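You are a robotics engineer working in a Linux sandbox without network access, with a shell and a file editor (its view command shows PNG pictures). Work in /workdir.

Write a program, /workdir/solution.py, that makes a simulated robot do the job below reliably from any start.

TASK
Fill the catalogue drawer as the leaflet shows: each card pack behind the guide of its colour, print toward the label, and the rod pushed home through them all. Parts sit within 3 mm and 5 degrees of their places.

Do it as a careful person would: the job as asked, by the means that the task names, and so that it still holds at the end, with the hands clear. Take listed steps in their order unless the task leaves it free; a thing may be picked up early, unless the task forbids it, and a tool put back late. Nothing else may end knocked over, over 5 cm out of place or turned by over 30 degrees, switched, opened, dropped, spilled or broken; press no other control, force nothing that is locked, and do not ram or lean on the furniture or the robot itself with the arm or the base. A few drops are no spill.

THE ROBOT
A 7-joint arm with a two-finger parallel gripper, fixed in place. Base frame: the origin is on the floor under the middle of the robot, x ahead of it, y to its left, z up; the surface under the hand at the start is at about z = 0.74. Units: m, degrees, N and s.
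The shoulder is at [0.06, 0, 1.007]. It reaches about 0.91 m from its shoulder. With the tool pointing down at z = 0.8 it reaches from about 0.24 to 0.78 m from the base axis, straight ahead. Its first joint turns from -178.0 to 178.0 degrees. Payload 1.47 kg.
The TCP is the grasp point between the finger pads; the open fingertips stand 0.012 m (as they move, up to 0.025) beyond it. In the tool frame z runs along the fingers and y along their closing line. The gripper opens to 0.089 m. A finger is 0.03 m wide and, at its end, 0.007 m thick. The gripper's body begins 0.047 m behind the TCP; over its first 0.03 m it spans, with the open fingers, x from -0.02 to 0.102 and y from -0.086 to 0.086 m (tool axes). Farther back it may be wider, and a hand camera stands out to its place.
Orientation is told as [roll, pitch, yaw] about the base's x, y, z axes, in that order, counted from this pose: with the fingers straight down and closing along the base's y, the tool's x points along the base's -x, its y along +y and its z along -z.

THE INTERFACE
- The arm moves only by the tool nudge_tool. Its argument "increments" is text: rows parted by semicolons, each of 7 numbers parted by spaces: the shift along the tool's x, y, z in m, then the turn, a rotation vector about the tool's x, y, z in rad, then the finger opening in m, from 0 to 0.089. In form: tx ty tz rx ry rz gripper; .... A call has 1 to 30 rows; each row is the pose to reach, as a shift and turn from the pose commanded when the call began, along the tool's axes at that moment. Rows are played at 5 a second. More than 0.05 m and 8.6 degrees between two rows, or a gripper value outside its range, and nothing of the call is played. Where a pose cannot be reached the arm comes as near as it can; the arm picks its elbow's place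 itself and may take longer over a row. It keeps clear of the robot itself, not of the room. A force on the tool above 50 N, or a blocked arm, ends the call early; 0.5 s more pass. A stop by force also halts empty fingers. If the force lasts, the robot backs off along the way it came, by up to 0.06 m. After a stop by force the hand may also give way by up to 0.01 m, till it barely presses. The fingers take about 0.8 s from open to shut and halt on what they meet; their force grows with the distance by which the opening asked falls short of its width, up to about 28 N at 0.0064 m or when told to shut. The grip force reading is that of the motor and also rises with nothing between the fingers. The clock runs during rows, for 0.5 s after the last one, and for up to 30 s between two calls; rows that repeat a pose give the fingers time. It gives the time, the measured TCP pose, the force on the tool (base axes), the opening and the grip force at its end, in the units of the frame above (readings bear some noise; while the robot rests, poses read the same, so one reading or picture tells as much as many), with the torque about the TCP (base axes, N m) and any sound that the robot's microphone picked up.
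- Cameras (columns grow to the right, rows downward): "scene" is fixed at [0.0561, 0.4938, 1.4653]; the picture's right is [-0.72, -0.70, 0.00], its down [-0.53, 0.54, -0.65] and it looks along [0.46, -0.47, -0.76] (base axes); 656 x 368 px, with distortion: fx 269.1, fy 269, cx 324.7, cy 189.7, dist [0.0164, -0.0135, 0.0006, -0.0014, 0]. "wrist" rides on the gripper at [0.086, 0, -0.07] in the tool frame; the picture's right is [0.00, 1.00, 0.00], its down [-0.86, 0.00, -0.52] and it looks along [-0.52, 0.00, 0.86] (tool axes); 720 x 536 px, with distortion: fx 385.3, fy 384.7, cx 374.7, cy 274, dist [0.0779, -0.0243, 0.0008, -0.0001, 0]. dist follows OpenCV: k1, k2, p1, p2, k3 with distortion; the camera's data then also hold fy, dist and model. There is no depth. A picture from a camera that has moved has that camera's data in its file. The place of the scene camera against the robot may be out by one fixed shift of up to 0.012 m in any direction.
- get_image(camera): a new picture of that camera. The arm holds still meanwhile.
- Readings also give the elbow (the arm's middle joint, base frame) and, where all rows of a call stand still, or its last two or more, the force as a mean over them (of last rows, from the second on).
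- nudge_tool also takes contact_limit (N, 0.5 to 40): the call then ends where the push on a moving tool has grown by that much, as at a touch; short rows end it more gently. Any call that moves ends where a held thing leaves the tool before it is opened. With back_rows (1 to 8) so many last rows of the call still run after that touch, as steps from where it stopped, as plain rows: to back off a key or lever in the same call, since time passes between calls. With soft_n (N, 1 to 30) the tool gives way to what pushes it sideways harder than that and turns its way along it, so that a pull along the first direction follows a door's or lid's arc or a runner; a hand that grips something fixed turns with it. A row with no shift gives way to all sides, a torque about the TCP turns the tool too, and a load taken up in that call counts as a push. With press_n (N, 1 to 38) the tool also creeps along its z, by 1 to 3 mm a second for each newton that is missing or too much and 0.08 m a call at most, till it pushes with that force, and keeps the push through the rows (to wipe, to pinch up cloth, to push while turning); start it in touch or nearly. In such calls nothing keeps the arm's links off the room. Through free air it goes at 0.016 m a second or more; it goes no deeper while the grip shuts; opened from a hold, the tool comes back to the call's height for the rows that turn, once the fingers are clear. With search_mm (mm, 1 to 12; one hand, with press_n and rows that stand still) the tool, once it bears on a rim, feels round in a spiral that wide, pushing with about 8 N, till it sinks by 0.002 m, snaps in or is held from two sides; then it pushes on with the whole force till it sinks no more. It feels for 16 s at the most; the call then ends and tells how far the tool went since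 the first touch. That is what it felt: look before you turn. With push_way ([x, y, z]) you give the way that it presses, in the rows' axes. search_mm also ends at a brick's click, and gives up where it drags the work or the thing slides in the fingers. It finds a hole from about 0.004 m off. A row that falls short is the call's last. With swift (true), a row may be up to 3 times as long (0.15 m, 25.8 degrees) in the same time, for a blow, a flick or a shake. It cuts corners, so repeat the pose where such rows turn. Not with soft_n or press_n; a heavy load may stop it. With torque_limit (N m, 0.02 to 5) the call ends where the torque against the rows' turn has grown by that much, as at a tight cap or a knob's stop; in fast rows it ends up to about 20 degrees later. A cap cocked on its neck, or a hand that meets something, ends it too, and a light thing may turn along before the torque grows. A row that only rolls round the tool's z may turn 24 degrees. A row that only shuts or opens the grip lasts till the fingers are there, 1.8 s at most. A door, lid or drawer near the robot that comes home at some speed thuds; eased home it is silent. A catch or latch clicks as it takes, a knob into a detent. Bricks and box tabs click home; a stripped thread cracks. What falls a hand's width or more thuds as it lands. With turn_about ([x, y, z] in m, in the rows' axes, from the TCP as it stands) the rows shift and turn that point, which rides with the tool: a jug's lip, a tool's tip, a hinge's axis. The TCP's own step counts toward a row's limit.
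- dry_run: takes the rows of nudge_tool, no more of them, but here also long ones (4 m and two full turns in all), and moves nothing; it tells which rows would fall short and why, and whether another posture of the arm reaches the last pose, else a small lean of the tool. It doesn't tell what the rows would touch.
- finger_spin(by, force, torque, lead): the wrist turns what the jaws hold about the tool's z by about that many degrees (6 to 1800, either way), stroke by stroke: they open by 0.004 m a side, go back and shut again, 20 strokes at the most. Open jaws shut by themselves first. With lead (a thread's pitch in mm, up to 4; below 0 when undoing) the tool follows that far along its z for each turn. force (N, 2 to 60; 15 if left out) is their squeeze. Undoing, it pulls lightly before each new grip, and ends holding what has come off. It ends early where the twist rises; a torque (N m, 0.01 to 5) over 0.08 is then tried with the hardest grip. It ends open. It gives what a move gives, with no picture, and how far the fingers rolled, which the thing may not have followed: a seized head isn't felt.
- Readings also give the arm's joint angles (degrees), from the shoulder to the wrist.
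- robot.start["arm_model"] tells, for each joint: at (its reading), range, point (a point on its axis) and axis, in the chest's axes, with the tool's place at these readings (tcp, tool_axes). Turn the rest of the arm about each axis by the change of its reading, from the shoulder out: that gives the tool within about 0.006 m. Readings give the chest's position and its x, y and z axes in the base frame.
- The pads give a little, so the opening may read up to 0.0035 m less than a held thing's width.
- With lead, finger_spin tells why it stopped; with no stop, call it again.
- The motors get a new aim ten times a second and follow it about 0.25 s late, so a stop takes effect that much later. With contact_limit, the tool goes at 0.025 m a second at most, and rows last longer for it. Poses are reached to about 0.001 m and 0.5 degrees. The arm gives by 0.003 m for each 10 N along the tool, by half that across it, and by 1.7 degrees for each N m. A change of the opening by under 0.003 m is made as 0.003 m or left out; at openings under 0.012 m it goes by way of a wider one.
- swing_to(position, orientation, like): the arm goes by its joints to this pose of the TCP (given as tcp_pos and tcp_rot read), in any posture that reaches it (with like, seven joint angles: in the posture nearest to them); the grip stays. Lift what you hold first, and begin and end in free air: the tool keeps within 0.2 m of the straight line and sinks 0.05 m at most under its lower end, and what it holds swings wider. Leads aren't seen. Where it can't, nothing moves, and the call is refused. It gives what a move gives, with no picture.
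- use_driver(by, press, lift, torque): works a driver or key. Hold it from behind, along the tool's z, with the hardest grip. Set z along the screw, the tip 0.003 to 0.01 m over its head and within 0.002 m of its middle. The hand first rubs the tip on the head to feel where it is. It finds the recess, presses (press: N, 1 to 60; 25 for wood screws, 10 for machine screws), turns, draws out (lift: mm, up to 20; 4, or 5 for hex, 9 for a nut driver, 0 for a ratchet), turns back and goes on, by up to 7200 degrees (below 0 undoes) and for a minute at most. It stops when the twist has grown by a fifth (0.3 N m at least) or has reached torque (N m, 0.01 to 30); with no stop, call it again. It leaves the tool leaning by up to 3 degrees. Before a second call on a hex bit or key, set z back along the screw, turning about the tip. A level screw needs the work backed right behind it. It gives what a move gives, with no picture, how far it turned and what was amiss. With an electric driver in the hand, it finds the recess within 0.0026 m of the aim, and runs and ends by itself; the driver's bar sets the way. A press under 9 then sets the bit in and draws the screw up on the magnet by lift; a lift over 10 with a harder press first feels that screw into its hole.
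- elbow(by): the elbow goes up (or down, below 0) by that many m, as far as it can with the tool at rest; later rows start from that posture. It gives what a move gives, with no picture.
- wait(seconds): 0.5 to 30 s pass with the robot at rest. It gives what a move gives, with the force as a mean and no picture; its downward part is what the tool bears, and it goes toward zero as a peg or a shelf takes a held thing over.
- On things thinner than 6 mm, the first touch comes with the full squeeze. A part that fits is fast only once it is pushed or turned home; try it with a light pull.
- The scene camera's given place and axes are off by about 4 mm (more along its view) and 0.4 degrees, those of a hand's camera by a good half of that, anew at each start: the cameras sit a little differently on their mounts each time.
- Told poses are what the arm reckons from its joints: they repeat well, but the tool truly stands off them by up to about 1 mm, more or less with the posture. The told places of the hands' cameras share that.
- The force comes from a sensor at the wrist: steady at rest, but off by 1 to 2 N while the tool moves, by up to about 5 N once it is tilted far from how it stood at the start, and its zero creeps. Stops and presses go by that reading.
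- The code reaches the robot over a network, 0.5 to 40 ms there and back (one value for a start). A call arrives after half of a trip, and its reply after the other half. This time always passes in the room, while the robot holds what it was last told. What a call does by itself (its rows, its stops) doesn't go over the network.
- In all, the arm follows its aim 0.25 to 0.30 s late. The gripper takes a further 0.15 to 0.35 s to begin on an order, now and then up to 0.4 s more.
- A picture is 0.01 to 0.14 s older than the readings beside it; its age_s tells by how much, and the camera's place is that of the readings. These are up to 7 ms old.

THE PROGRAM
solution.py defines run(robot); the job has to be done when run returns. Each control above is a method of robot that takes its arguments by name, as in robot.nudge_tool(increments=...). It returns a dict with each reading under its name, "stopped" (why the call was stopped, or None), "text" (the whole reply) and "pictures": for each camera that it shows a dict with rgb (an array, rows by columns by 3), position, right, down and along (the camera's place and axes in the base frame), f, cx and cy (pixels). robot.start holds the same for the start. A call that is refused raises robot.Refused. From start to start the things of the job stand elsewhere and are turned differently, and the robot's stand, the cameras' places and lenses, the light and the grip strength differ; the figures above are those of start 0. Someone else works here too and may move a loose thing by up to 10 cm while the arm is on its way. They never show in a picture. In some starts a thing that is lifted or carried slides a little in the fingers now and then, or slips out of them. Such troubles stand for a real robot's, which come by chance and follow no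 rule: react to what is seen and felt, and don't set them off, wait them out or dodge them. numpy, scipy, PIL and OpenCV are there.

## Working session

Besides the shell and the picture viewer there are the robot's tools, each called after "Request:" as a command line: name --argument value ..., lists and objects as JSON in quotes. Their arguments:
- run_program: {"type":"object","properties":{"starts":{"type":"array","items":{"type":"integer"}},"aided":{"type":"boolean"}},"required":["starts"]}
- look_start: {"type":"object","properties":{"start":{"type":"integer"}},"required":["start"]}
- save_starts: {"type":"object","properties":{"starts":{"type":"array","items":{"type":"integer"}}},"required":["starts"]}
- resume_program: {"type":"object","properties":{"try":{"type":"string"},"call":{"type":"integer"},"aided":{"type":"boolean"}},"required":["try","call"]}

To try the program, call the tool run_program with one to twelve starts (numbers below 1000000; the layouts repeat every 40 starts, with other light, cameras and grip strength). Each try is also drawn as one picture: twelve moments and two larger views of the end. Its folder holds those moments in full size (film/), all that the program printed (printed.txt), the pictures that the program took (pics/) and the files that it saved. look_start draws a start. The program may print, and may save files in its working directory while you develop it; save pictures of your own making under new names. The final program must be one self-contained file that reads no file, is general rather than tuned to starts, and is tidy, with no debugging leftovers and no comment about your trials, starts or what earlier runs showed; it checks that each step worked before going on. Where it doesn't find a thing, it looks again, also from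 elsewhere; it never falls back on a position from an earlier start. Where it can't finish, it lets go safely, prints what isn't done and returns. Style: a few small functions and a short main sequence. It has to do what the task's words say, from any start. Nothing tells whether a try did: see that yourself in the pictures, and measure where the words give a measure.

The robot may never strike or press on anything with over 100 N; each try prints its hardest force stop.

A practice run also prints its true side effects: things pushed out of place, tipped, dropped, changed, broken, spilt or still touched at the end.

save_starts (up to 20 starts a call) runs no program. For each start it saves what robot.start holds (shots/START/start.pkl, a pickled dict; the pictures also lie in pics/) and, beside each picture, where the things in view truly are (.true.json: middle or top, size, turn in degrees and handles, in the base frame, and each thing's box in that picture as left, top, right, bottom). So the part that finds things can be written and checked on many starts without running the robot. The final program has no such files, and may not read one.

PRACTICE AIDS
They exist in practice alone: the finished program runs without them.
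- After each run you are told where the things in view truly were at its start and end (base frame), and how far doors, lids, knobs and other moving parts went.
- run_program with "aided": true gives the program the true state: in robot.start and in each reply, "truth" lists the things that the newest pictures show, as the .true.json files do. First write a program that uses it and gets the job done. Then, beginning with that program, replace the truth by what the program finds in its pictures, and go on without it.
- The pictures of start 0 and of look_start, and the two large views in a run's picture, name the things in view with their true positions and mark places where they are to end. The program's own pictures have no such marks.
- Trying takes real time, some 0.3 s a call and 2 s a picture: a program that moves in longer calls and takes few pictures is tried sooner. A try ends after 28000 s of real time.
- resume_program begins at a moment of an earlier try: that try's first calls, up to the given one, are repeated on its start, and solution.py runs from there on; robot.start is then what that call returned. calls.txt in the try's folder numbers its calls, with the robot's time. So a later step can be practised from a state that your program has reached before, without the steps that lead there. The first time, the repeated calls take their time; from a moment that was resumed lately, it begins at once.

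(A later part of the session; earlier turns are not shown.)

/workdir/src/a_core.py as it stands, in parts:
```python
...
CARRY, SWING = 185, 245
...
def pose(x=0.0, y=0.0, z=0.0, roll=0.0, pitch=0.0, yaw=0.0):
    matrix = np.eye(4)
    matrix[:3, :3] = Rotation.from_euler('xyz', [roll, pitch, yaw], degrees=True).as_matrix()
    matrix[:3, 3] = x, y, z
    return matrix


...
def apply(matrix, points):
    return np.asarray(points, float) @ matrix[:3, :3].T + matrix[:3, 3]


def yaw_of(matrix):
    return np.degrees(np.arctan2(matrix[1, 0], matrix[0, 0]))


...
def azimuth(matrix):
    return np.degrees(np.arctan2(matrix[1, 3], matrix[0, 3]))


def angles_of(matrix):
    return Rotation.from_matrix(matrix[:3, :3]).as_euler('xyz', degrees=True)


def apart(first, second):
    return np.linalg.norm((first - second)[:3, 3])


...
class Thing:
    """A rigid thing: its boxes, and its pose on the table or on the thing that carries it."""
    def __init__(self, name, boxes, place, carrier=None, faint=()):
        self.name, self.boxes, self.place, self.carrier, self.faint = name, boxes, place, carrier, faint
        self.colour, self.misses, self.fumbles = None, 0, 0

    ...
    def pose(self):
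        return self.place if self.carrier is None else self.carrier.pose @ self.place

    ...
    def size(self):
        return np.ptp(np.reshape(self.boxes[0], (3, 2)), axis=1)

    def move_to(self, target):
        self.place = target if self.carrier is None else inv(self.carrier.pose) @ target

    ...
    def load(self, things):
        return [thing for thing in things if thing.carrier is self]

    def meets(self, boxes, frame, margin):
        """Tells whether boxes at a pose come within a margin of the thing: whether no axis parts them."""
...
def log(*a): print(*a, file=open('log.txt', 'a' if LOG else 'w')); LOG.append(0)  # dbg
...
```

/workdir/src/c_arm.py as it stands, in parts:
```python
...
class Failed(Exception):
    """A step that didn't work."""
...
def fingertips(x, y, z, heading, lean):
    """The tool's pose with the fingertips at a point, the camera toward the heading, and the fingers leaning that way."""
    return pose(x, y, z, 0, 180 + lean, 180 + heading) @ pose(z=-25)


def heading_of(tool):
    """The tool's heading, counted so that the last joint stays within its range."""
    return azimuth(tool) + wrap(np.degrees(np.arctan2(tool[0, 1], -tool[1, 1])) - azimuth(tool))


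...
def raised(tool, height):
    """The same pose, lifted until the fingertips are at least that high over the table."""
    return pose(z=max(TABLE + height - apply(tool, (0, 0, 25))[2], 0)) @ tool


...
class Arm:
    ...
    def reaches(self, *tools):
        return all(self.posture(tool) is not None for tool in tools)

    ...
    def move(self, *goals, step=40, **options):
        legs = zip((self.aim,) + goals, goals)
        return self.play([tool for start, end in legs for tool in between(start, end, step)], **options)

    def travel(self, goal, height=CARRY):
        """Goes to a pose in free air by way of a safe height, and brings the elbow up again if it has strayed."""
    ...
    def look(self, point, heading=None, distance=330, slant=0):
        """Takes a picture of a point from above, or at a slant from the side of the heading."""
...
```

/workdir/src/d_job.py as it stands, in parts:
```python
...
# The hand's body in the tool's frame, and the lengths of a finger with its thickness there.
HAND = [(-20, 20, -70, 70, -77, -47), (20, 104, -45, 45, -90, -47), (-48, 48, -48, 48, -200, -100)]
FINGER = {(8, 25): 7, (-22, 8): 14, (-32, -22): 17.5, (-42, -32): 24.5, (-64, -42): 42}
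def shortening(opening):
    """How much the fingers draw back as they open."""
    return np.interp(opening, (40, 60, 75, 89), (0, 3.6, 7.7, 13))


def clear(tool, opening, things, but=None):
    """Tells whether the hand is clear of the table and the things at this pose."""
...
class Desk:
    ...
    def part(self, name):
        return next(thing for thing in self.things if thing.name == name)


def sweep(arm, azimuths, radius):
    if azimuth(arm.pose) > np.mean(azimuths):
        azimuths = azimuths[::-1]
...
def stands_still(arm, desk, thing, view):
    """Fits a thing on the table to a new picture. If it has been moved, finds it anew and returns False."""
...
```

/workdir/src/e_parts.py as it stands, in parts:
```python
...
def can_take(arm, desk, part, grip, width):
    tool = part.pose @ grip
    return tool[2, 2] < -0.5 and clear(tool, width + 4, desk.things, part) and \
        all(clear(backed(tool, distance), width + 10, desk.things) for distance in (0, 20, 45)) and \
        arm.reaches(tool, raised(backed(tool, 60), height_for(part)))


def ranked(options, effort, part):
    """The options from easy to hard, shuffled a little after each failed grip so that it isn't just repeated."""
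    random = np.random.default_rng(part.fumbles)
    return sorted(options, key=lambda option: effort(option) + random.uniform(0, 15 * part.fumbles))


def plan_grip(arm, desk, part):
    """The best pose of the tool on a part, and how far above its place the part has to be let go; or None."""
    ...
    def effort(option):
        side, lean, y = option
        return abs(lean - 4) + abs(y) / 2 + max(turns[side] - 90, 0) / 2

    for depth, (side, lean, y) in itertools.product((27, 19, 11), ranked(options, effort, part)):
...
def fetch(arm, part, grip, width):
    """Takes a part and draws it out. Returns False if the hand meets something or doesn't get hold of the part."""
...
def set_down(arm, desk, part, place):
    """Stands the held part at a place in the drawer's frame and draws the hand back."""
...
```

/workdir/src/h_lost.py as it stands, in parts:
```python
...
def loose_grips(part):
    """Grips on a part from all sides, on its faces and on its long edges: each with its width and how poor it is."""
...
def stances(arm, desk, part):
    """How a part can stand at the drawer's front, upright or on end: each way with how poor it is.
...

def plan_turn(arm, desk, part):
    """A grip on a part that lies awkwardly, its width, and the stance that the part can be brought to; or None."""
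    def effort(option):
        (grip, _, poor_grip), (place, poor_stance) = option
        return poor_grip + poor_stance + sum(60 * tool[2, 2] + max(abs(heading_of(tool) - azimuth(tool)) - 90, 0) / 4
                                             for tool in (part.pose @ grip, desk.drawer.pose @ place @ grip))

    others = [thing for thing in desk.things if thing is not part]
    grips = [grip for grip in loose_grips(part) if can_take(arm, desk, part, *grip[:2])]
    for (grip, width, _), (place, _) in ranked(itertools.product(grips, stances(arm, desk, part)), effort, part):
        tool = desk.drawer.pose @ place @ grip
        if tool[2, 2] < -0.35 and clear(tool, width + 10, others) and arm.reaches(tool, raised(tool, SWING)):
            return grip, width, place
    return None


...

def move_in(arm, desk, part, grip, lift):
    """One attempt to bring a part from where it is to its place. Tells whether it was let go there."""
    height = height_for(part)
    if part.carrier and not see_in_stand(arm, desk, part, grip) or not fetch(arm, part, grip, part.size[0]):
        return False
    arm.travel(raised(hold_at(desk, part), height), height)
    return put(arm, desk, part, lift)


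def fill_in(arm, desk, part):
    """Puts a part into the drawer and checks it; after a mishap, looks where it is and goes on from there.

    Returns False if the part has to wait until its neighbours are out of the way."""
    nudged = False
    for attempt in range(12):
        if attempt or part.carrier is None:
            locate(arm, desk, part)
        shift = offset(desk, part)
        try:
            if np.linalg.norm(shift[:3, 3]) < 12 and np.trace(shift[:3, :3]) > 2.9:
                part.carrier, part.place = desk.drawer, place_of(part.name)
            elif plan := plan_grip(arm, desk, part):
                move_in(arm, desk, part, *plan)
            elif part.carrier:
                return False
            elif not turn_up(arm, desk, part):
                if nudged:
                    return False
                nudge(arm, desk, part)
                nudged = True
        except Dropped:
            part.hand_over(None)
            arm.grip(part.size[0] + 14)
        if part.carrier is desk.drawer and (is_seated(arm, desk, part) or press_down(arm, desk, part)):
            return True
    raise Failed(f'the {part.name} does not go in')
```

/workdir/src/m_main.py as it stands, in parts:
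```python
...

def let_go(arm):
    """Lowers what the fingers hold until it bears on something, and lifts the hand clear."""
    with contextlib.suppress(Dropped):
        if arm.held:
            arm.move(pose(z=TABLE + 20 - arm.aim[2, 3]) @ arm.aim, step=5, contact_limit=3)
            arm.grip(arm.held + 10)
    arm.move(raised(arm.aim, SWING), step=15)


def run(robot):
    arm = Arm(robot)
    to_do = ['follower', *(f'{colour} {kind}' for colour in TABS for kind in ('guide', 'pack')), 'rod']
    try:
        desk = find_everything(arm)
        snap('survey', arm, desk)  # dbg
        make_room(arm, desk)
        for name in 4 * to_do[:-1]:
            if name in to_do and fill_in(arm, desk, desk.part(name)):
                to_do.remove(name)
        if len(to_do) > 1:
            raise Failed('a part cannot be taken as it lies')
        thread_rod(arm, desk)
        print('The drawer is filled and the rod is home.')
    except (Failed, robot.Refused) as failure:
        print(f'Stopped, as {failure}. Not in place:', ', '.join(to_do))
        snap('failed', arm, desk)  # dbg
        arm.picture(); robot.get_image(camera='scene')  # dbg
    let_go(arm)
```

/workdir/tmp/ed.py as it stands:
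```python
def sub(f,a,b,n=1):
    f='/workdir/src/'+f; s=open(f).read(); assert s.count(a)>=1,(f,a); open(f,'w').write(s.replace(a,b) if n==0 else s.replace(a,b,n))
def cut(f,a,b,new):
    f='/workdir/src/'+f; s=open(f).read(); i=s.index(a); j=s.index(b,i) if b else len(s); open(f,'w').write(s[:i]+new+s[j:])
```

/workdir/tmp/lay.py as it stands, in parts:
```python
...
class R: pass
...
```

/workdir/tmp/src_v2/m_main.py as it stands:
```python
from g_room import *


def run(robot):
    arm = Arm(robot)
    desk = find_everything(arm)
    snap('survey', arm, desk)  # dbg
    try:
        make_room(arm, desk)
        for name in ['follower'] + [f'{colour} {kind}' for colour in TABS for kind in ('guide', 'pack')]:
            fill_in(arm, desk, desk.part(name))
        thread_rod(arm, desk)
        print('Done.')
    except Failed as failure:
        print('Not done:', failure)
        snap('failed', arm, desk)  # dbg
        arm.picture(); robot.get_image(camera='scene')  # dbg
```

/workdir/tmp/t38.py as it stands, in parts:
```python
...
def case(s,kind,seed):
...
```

```bash
cd /workdir/tmp && cat > t39.py <<'E'
from t38 import *
import os
def cases(kind):
    f=f'/workdir/tmp/mc_{kind}.pkl'
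    if not os.path.exists(f):
        out=[]
        for s in range(40):
            for seed in (0,):
                arm,desk,part,others=case(s,kind,seed); out.append((s,desk,part.name))
        pickle.dump(out,open(f,'wb'))
    for s,desk,name in pickle.load(open(f,'rb')):
        r=R(); r.start=pickle.load(open(f'/workdir/shots/{s}/start.pkl','rb'))
        yield s,Arm(r),desk,desk.part(name)
def reverse(part):
    part.place = part.place @ pose(yaw=180)
    part.boxes = [(*box[:2], -box[3], -box[2], *box[4:]) for box in part.boxes]
def grips_of(arm,desk,part):
    thickness,_,top=part.size; tab=[Thing('tab',part.boxes[1:],part.pose)]
    for side, y in itertools.product((90, -90), (0, -25, 25, -48, 48)):
        for face, lean, sink in itertools.product((90, -90), range(-45, 46, 15), (2,1)):
            tips = fingertips(0, y, 15 * abs(np.sin(np.radians(lean))) - sink, side, lean) @ pose(z=shortening(top))
            g=pose(z=top / 2, pitch=face) @ tips
            if can_take(arm,desk,part,g,top) and clear(part.pose@g,top,tab): yield g
if __name__=='__main__':
  for s,arm,desk,part in cases('guide'):
    if s%2!=int(sys.argv[1]): continue
    others=[t for t in desk.things if t is not part]
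    G=list(grips_of(arm,desk,part)); S=[p for p,_ in stances(arm,desk,part)]
    reverse(part); S2=[p@pose(yaw=180) for p,_ in stances(arm,desk,part)]; reverse(part)
    def n(S,lim): 
        return sum(t[2,2]<lim and clear(t,85,others) and arm.reaches(t,raised(t,SWING)) for g in G for p in S for t in [desk.drawer.pose@p@g])
    gap=next((m for m in range(5,100,5) if any(t.meets(part.boxes,part.pose,m) for t in others)),100)
    print(s,part.name,'gap',gap,'grips',len(G),'stances',len(S),len(S2),'plans',n(S,-.35),n(S,-.15),'rev',n(S2,-.35),n(S2,-.15),flush=True)
E
OMP_NUM_THREADS=1 python -c "
from t39 import *
next(cases('guide'))" &
OMP_NUM_THREADS=1 python -c "
from t39 import *
next(cases('pack'))"; wait
(OMP_NUM_THREADS=1 timeout 400 python t39.py 0 > l0.txt 2>&1 &  OMP_NUM_THREADS=1 timeout 400 python t39.py 1 > l1.txt 2>&1; wait); cat l0.txt l1.txt
```

```text
0 green guide gap 10 grips 13 stances 1 1 plans 1 3 rev 0 0
2 green guide gap 5 grips 1 stances 2 2 plans 0 0 rev 0 0
4 green guide gap 30 grips 10 stances 1 1 plans 0 0 rev 0 1
6 blue guide gap 25 grips 12 stances 4 4 plans 1 1 rev 1 1
8 green guide gap 15 grips 13 stances 1 1 plans 0 0 rev 1 2
10 green guide gap 10 grips 10 stances 1 1 plans 0 0 rev 0 0
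12 yellow guide gap 5 grips 17 stances 1 1 plans 0 0 rev 0 0
14 purple guide gap 5 grips 0 stances 1 1 plans 0 0 rev 0 0
16 blue guide gap 20 grips 0 stances 1 1 plans 0 0 rev 0 0
18 red guide gap 5 grips 36 stances 1 1 plans 1 3 rev 0 0
20 red guide gap 15 grips 7 stances 1 1 plans 0 0 rev 0 0
22 green guide gap 40 grips 18 stances 1 1 plans 0 0 rev 0 0
24 orange guide gap 10 grips 1 stances 1 1 plans 0 0 rev 0 0
26 red guide gap 15 grips 6 stances 1 1 plans 0 0 rev 0 0
28 yellow guide gap 5 grips 0 stances 1 1 plans 0 0 rev 0 0
30 white guide gap 5 grips 1 stances 1 1 plans 0 0 rev 0 0
32 red guide gap 5 grips 1 stances 1 1 plans 0 0 rev 0 0
34 white guide gap 10 grips 8 stances 1 1 plans 0 0 rev 1 2
36 orange guide gap 15 grips 4 stances 1 1 plans 0 0 rev 2 3
38 purple guide gap 10 grips 6 stances 1 1 plans 0 0 rev 0 0
1 blue guide gap 5 grips 3 stances 1 1 plans 0 0 rev 0 0
3 green guide gap 10 grips 0 stances 1 1 plans 0 0 rev 0 0
5 yellow guide gap 20 grips 10 stances 1 1 plans 0 0 rev 0 0
7 red guide gap 10 grips 0 stances 1 1 plans 0 0 rev 0 0
9 orange guide gap 25 grips 11 stances 1 1 plans 2 3 rev 0 0
11 white guide gap 5 grips 0 stances 1 1 plans 0 0 rev 0 0
13 red guide gap 5 grips 6 stances 1 1 plans 0 0 rev 0 0
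15 red guide gap 45 grips 27 stances 1 1 plans 0 0 rev 3 3
17 green guide gap 30 grips 2 stances 1 1 plans 0 0 rev 0 0
19 yellow guide gap 5 grips 19 stances 1 1 plans 2 2 rev 0 0
21 orange guide gap 10 grips 0 stances 1 1 plans 0 0 rev 0 0
23 white guide gap 5 grips 1 stances 1 1 plans 0 0 rev 0 0
25 blue guide gap 5 grips 8 stances 1 1 plans 0 0 rev 0 0
27 white guide gap 10 grips 0 stances 1 1 plans 0 0 rev 0 0
29 red guide gap 5 grips 0 stances 3 3 plans 0 0 rev 0 0
31 blue guide gap 15 grips 0 stances 1 1 plans 0 0 rev 0 0
33 red guide gap 25 grips 8 stances 1 1 plans 0 0 rev 0 0
35 white guide gap 5 grips 0 stances 2 2 plans 0 0 rev 0 0
37 purple guide gap 5 grips 2 stances 1 1 plans 1 1 rev 0 0
39 red guide gap 5 grips 0 stances 1 1 plans 0 0 rev 0 0
```

```bash
cd /workdir/tmp && cat > t40.py <<'E'
from t39 import *
for s,arm,desk,part in cases('guide'):
    if str(s) not in sys.argv[1:]: continue
    others=[t for t in desk.things if t is not part]
    G=list(grips_of(arm,desk,part)); S=[p for p,_ in stances(arm,desk,part)]
    reverse(part); S+=[p@pose(yaw=180) for p,_ in stances(arm,desk,part)]; reverse(part)
    print(s,part.name,desk.drawer.pose[:2,3].round(),round(yaw_of(desk.drawer.pose)),[angles_of(p).round() for p in S])
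    seen=set()
    for g in G:
        key=(*angles_of(g).round().tolist(),round(apply(g,(0,0,17))[1]))
        if key in seen: continue
        seen.add(key)
        for i,p in enumerate(S):
            t=desk.drawer.pose@p@g; L=p@g
            if t[2,2]<-.15: print('  ',key,i,'z',round(apply(L,(0,0,17))[2]),'from','in' if L[0,2]>0 else 'out','tilt',round(np.degrees(np.arccos(-t[2,2]))),'cam up',round(t[2,0],1),'clear',clear(t,85,others),arm.reaches(t),arm.reaches(raised(t,SWING)))
E
python t40.py 22 5 33 12
```

```text
5 yellow guide [687. -81.] -95 [array([-90., -12., 180.]), array([90., 12., -0.])]
   (90.0, 0.0, 120.0, 0) 0 z 78 from out tilt 72 cam up -1.0 clear False False False
   (90.0, -0.0, 135.0, 0) 0 z 78 from out tilt 57 cam up -0.8 clear False False False
   (90.0, 0.0, 120.0, -25) 0 z 103 from out tilt 72 cam up -1.0 clear False False False
   (90.0, 0.0, 120.0, 25) 0 z 54 from out tilt 72 cam up -1.0 clear False False False
   (90.0, 0.0, 90.0, -48) 1 z 32 from in tilt 78 cam up 1.0 clear False True True
   (-90.0, 0.0, -90.0, -48) 1 z 32 from in tilt 78 cam up -1.0 clear False True True
12 yellow guide [576. -73.] -88 [array([-90., -12., 180.]), array([90., 12., -0.])]
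   (90.0, 0.0, 120.0, 0) 0 z 78 from out tilt 72 cam up -1.0 clear False True True
   (90.0, -0.0, 135.0, 0) 0 z 78 from out tilt 57 cam up -0.8 clear False True True
   (90.0, 0.0, 120.0, -25) 0 z 103 from out tilt 72 cam up -1.0 clear False True True
   (90.0, -0.0, 135.0, -25) 0 z 102 from out tilt 57 cam up -0.8 clear False True True
   (90.0, 0.0, 120.0, 25) 0 z 54 from out tilt 72 cam up -1.0 clear False True True
   (90.0, -0.0, 135.0, 25) 0 z 53 from out tilt 57 cam up -0.8 clear False True True
   (90.0, 0.0, 90.0, -48) 1 z 32 from in tilt 78 cam up 1.0 clear False True True
   (-90.0, 0.0, -90.0, 0) 1 z 79 from in tilt 78 cam up -1.0 clear False True True
   (-90.0, 0.0, -105.0, 0) 1 z 80 from in tilt 63 cam up -0.9 clear False True True
   (-90.0, 0.0, -90.0, -25) 1 z 55 from in tilt 78 cam up -1.0 clear False True True
   (-90.0, 0.0, -105.0, -25) 1 z 56 from in tilt 63 cam up -0.9 clear False True True
   (-90.0, 0.0, -90.0, -48) 1 z 32 from in tilt 78 cam up -1.0 clear False True True
   (-90.0, 0.0, -105.0, -48) 1 z 33 from in tilt 63 cam up -0.9 clear False True True
   (-90.0, -0.0, -120.0, -48) 1 z 34 from in tilt 48 cam up -0.7 clear False True True
22 green guide [600. -52.] -102 [array([-90., -12., 180.]), array([90., 12., -0.])]
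   (90.0, 0.0, 120.0, -25) 0 z 103 from out tilt 72 cam up -1.0 clear False True True
   (90.0, -0.0, 75.0, -48) 1 z 33 from in tilt 63 cam up 0.9 clear False True True
   (90.0, 0.0, 90.0, -48) 1 z 32 from in tilt 78 cam up 1.0 clear False True True
   (90.0, 0.0, 120.0, 48) 0 z 31 from out tilt 72 cam up -1.0 clear False True True
   (90.0, -0.0, 135.0, 48) 0 z 31 from out tilt 57 cam up -0.8 clear False True True
   (-90.0, 0.0, -60.0, -25) 0 z 103 from out tilt 72 cam up 1.0 clear False True True
   (-90.0, 0.0, -105.0, 25) 1 z 105 from in tilt 63 cam up -0.9 clear False True True
   (-90.0, 0.0, -90.0, -48) 1 z 32 from in tilt 78 cam up -1.0 clear False True True
   (-90.0, 0.0, -105.0, -48) 1 z 33 from in tilt 63 cam up -0.9 clear False True True
   (-90.0, -0.0, -120.0, -48) 1 z 34 from in tilt 48 cam up -0.7 clear False True True
   (-90.0, 0.0, -60.0, 48) 0 z 31 from out tilt 72 cam up 1.0 clear False True True
   (-90.0, 0.0, -90.0, 48) 1 z 126 from in tilt 78 cam up -1.0 clear False True True
   (-90.0, 0.0, -105.0, 48) 1 z 127 from in tilt 63 cam up -0.9 clear False True True
33 red guide [654.  61.] -79 [array([-90., -12., 180.]), array([90., 12., -0.])]
   (90.0, -0.0, -90.0, 0) 0 z 79 from in tilt 78 cam up 1.0 clear False True True
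   (90.0, -0.0, -60.0, -25) 1 z 54 from out tilt 72 cam up -1.0 clear False False False
   (90.0, -0.0, -105.0, 25) 0 z 56 from in tilt 63 cam up 0.9 clear False True True
   (90.0, -0.0, -90.0, 25) 0 z 55 from in tilt 78 cam up 1.0 clear False True True
   (90.0, -0.0, -105.0, 48) 0 z 33 from in tilt 63 cam up 0.9 clear False True True
   (90.0, -0.0, -90.0, 48) 0 z 32 from in tilt 78 cam up 1.0 clear False True True
```

```bash
cd /workdir && for d in runs/0*_start*; do [ -f $d/log.txt ] || continue; grep -q FORCED $d/log.txt && continue; n=$(grep -c DROPPED $d/log.txt); echo "${d#runs/} drops=$n caught=$(grep -c CAUGHT $d/log.txt) $(grep -A1 DROPPED $d/log.txt | head -2 | cut -c1-95 | tr '\n' ' ')"; done | awk '$2!="drops=0" || $3!="caught=0"' | cut -c1-230; ls runs | wc -l
```

```text
018_start106 drops=0 caught=3 
018_start109 drops=0 caught=8 
018_start118 drops=1 caught=1 DROPPED stopped in row 4: the held thing left the tool; the commanded pose is now the measured  purple pack grip 1 20 -20 11 lift 37 t 217.0 
018_start119 drops=1 caught=2 DROPPED stopped in row 10: the held thing left the tool; the commanded pose is now the measured 
018_start82 drops=0 caught=7 
018_start86 drops=1 caught=2 DROPPED stopped in row 8: the held thing left the tool; the commanded pose is now the measured  blue pack grip 1 0 44 11 lift 13 t 425.3 
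018_start96 drops=0 caught=9 
018_start98 drops=0 caught=2 
020_start122 drops=1 caught=2 DROPPED stopped in row 7:  [508.8 298.6 951. ] 235.5 chest axes: [[   swing True [8.1, 7.6, 36.1, 105.3, -4.9, 68.5, -104.9] [  42.1    7.8    0.   103.2    0.     
020_start134 drops=0 caught=1 
020_start158 drops=1 caught=0 DROPPED stopped in row 4:  [767.7 292.7 864.1] 342.0 chest axes: [[ blue pack grip [ 0. 44. 64.] [180. -20.  90.] lift 20 t 346.5 
020_start159 drops=0 caught=3 
021_start118 drops=0 caught=1 
021_start119 drops=0 caught=1 
021_start122 drops=1 caught=7 DROPPED stopped in row 4:  [655.4 401.8 949.2] 257.4 chest axes: [[ purple pack grip [  0. -20.  49.] [180. -20.  90.] lift 52 t 262.8 
021_start126 drops=0 caught=6 
021_start131 drops=0 caught=6 
021_start138 drops=0 caught=2 
021_start158 drops=1 caught=0 DROPPED stopped in row 15: [682.6   5.6 948.7] 325.0 chest axes: [[   swing True [-11.9, 24.2, 25.3, 83.2, -10.6, 75.1, -106.2] [   7.6   23.9    0.    81.2   -0.  
021_start69 drops=0 caught=7 
021_start86 drops=0 caught=2 
022_start13 drops=4 caught=0 DROPPED forced release [553.5 -62.6 950. ] 107.6 chest position   swing True [-27.9, -16.0, 39.5, 136.7, 2.8, 29.3, 17.5] [ 12.4 -10.8   0.  135.3 -17.6  30.   
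022_start20 drops=4 caught=0 DROPPED forced release [578.2 -93.5 950.6] 117.0 chest position   swing True [-33.2, -9.3, 40.8, 131.5, -4.2, 29.3, 20.7] [  8.2  -5.6   0.  130.  -16.4  29.7  
022_start3 drops=4 caught=0 DROPPED forced release [ 628.5 -204.4  949.7] 107.1 chest position green pack grip [ 0.  0. 48.] [180.   0.  90.] lift 0 t 122.4 
022_start31 drops=4 caught=0 DROPPED forced release [535.7 -39.1 930. ] 113.7 chest position   swing True [-25.7, -21.1, 41.0, 140.2, 8.2, 29.7, 14.8] [ 15.9 -14.2   0.  138.4 -18.5  30.5  
022_start37 drops=4 caught=0 DROPPED forced release [473.4 337.2 949.5] 215.9 chest position   swing True [13.3, -3.4, 44.2, 126.2, -15.8, 31.1, 34.3] [ 57.7  -1.1   0.  124.5 -19.6  31.8  
022_start4 drops=4 caught=0 DROPPED forced release [ 443.5 -484.3  949.6] 110.5 chest position white pack grip [ 0.  0. 48.] [180.   0.  90.] lift 0 t 123.5 
022_start7 drops=4 caught=0 DROPPED forced release [ 605.5 -210.5  950. ] 104.4 chest position red pack grip [  0. -44.  48.] [180.   0.  90.] lift 34 t 118.8 
022_start8 drops=4 caught=0 DROPPED forced release [565.7  44.6 949.9] 112.8 chest position   swing True [-15.1, -45.5, 20.9, 159.5, 24.9, 37.6, -17.0] [  5.4 -41.    0.  159.2  -0.7  33. 
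027_start118 drops=0 caught=7 
027_start122 drops=1 caught=0 DROPPED stopped in row 5:  [669.1 367.7 946. ] 264.3 chest axes: [[ LOCATED purple pack 0.98 0.59 [690.4 440.2 755.7] [  -0.6   54.9 -105.9] 
027_start126 drops=0 caught=2 
027_start158 drops=1 caught=9 DROPPED stopped in row 4:  [718.1 389.5 947.5] 236.8 chest axes: [[ LOCATED purple pack 0.8 0.26 [740.8 407.1 752.6] [  9.1   2.6 -88.9] 
027_start69 drops=0 caught=6 
032_start118 drops=1 caught=5 DROPPED stopped in row 17: [672.2  66.9 949.8] 213.0 chest axes: [[ LOCATED purple guide 0.84 0.75 [649.  -12.3 808.1] [111.2 -89.7 136.2] 
032_start122 drops=1 caught=2 DROPPED stopped in row 12: [618.4 -44.5 950. ] 161.4 heard: thud LOCATED white guide 0.97 0.47 [ 596.4 -139.   740.3] [  4.7  88.8 -90.7] 
96
```

```bash
cd /workdir/tmp && cat > t41.py <<'E'
from t39 import *
def all_grips(part):
    thickness,_,top=part.size; tab=[Thing('tab',part.boxes[1:],pose())] if part.boxes[1:] else []
    for side, y in itertools.product((90, -90), (0, -25, 25, -48, 48)):
        for face, lean, sink in itertools.product((90, -90), range(-45, 46, 15), (14,10,6,3,2,1)):
            tips = fingertips(0, y, 15 * abs(np.sin(np.radians(lean))) - sink, side, lean) @ pose(z=shortening(top))
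            g=pose(z=top / 2, pitch=face) @ tips
            t=part.pose@g
            if t[2,2]<-.5 and clear(t,top+4,[]) and clear(t,top,[Thing('tab',part.boxes[1:],part.pose)] if tab else []): yield g
kind=sys.argv[2]
for s,arm,desk,part in cases(kind):
    if s%2!=int(sys.argv[1]): continue
    t0=time.time(); lies=part.pose
    others=[t for t in desk.things if t is not part]
    G=list(all_grips(part)); S=[p for p,_ in stances(arm,desk,part)]; S2=[]
    if kind=='guide': reverse(part); S2=[p@pose(yaw=180) for p,_ in stances(arm,desk,part)]; reverse(part)
    def useful(S): return [g for g in G if any(t[2,2]<-.15 and clear(t,85,others) and arm.reaches(t,raised(t,SWING)) for p in S for t in [desk.drawer.pose@p@g])]
    out=[]
    for U in [useful(S)]+([useful(S+S2)] if S2 else []):
        res=None
        for turn,distance,way in [(0,0,0)]+list(itertools.product((0,45,-45,90,-90),(40,80,130,180),range(0,360,30))):
            c=apply(lies,(0,0,37.5))
            path=[pose(*apply(pose(yaw=way),(d,0,0)))@lies for d in range(0,distance+1,10)]
            c=apply(path[-1],(0,0,37.5)); path+=[pose(*c,yaw=turn*k/3)@pose(*-c)@path[-1] for k in (1,2,3)]
            if not U or any(t.meets(part.boxes,p,0) for p in path[::-1] for t in others if apart(t.pose,p)<350): continue
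            part.move_to(path[-1])
            if any(can_take(arm,desk,part,g,75) for g in U): res=(turn,distance); break
        part.move_to(lies); out.append((len(U),res))
    print(s,part.name,len(G),*out,round(time.time()-t0),flush=True)
E
(OMP_NUM_THREADS=1 timeout 280 python t41.py 0 guide > l0.txt 2>&1 &  OMP_NUM_THREADS=1 timeout 280 python t41.py 1 guide > l1.txt 2>&1; wait); cat l0.txt l1.txt | paste - - ;(OMP_NUM_THREADS=1 timeout 280 python t41.py 0 pack > l0.txt 2>&1 &  OMP_NUM_THREADS=1 timeout 280 python t41.py 1 pack > l1.txt 2>&1; wait); cat l0.txt l1.txt | paste - - 
```

```text
0 green guide 34 (3, (0, 0)) (8, (0, 0)) 4	2 green guide 34 (6, (45, 80)) (12, (45, 80)) 4
4 green guide 34 (5, (45, 180)) (8, (0, 0)) 7	6 blue guide 39 (8, (0, 0)) (8, (0, 0)) 1
8 green guide 34 (5, (0, 80)) (8, (0, 0)) 5	10 green guide 34 (3, (-45, 40)) (8, (0, 40)) 7
12 yellow guide 39 (3, (0, 40)) (4, (0, 40)) 5	14 purple guide 39 (19, None) (19, None) 5
16 blue guide 39 (1, (0, 40)) (1, (0, 40)) 4	18 red guide 39 (3, (0, 0)) (3, (0, 0)) 5
20 red guide 39 (0, None) (5, None) 4	22 green guide 34 (3, (0, 40)) (8, (0, 40)) 5
24 orange guide 34 (3, (-45, 40)) (15, (0, 40)) 5	26 red guide 39 (0, None) (5, None) 4
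28 yellow guide 39 (6, None) (6, None) 6	30 white guide 39 (0, None) (20, None) 4
32 red guide 39 (0, None) (0, None) 6	34 white guide 39 (0, None) (20, (0, 0)) 4
36 orange guide 34 (3, (0, 40)) (15, (0, 0)) 5	38 purple guide 39 (19, (45, 40)) (19, (45, 40)) 11
1 blue guide 39 (0, None) (6, (0, 130)) 5	3 green guide 34 (0, None) (5, None) 3
5 yellow guide 39 (0, None) (1, None) 6	7 red guide 39 (0, None) (0, None) 5
9 orange guide 34 (12, (0, 0)) (15, (0, 0)) 4	11 white guide 39 (0, None) (20, None) 3
13 red guide 39 (0, None) (0, None) 5	15 red guide 39 (0, None) (5, (0, 0)) 5
17 green guide 34 (0, None) (5, (-90, 40)) 9	19 yellow guide 39 (6, (0, 0)) (6, (0, 0)) 3
21 orange guide 34 (12, (0, 40)) (12, (0, 40)) 3	23 white guide 39 (0, None) (20, None) 5
25 blue guide 39 (0, None) (6, (0, 130)) 5	27 white guide 39 (0, None) (20, (0, 40)) 5
29 red guide 39 (6, None) (6, None) 4	31 blue guide 39 (0, None) (6, (0, 80)) 5
33 red guide 39 (0, None) (0, None) 4	35 white guide 39 (8, None) (28, None) 4
37 purple guide 39 (19, (0, 0)) (19, (0, 0)) 4	39 red guide 39 (0, None) (3, None) 6
0 green pack 300 (194, None) 22	2 green pack 300 (195, (0, 0)) 23
4 green pack 300 (195, (0, 0)) 23	6 blue pack 300 (232, (0, 0)) 8
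8 green pack 300 (195, (0, 0)) 34	10 green pack 300 (195, None) 23
12 yellow pack 300 (195, (0, 0)) 10	14 purple pack 300 (115, (-90, 80)) 130
1 blue pack 300 (78, None) 14	3 green pack 300 (78, (0, 0)) 21
5 yellow pack 300 (78, (0, 0)) 13	7 red pack 300 (73, (0, 0)) 41
9 orange pack 300 (217, (0, 0)) 12	11 white pack 300 (117, (0, 40)) 7
13 red pack 300 (73, None) 25	15 red pack 300 (190, None) 25
17 green pack 300 (78, (0, 0)) 24	19 yellow pack 300 (78, (0, 130)) 10
21 orange pack 300 (100, (0, 0)) 10	23 white pack 300 (234, (0, 0)) 9
25 blue pack 300 (139, (0, 0)) 12	27 white pack 300 (234, None) 9
29 red pack 300 (190, None) 24	31 blue pack 300 (195, (0, 0)) 12
```

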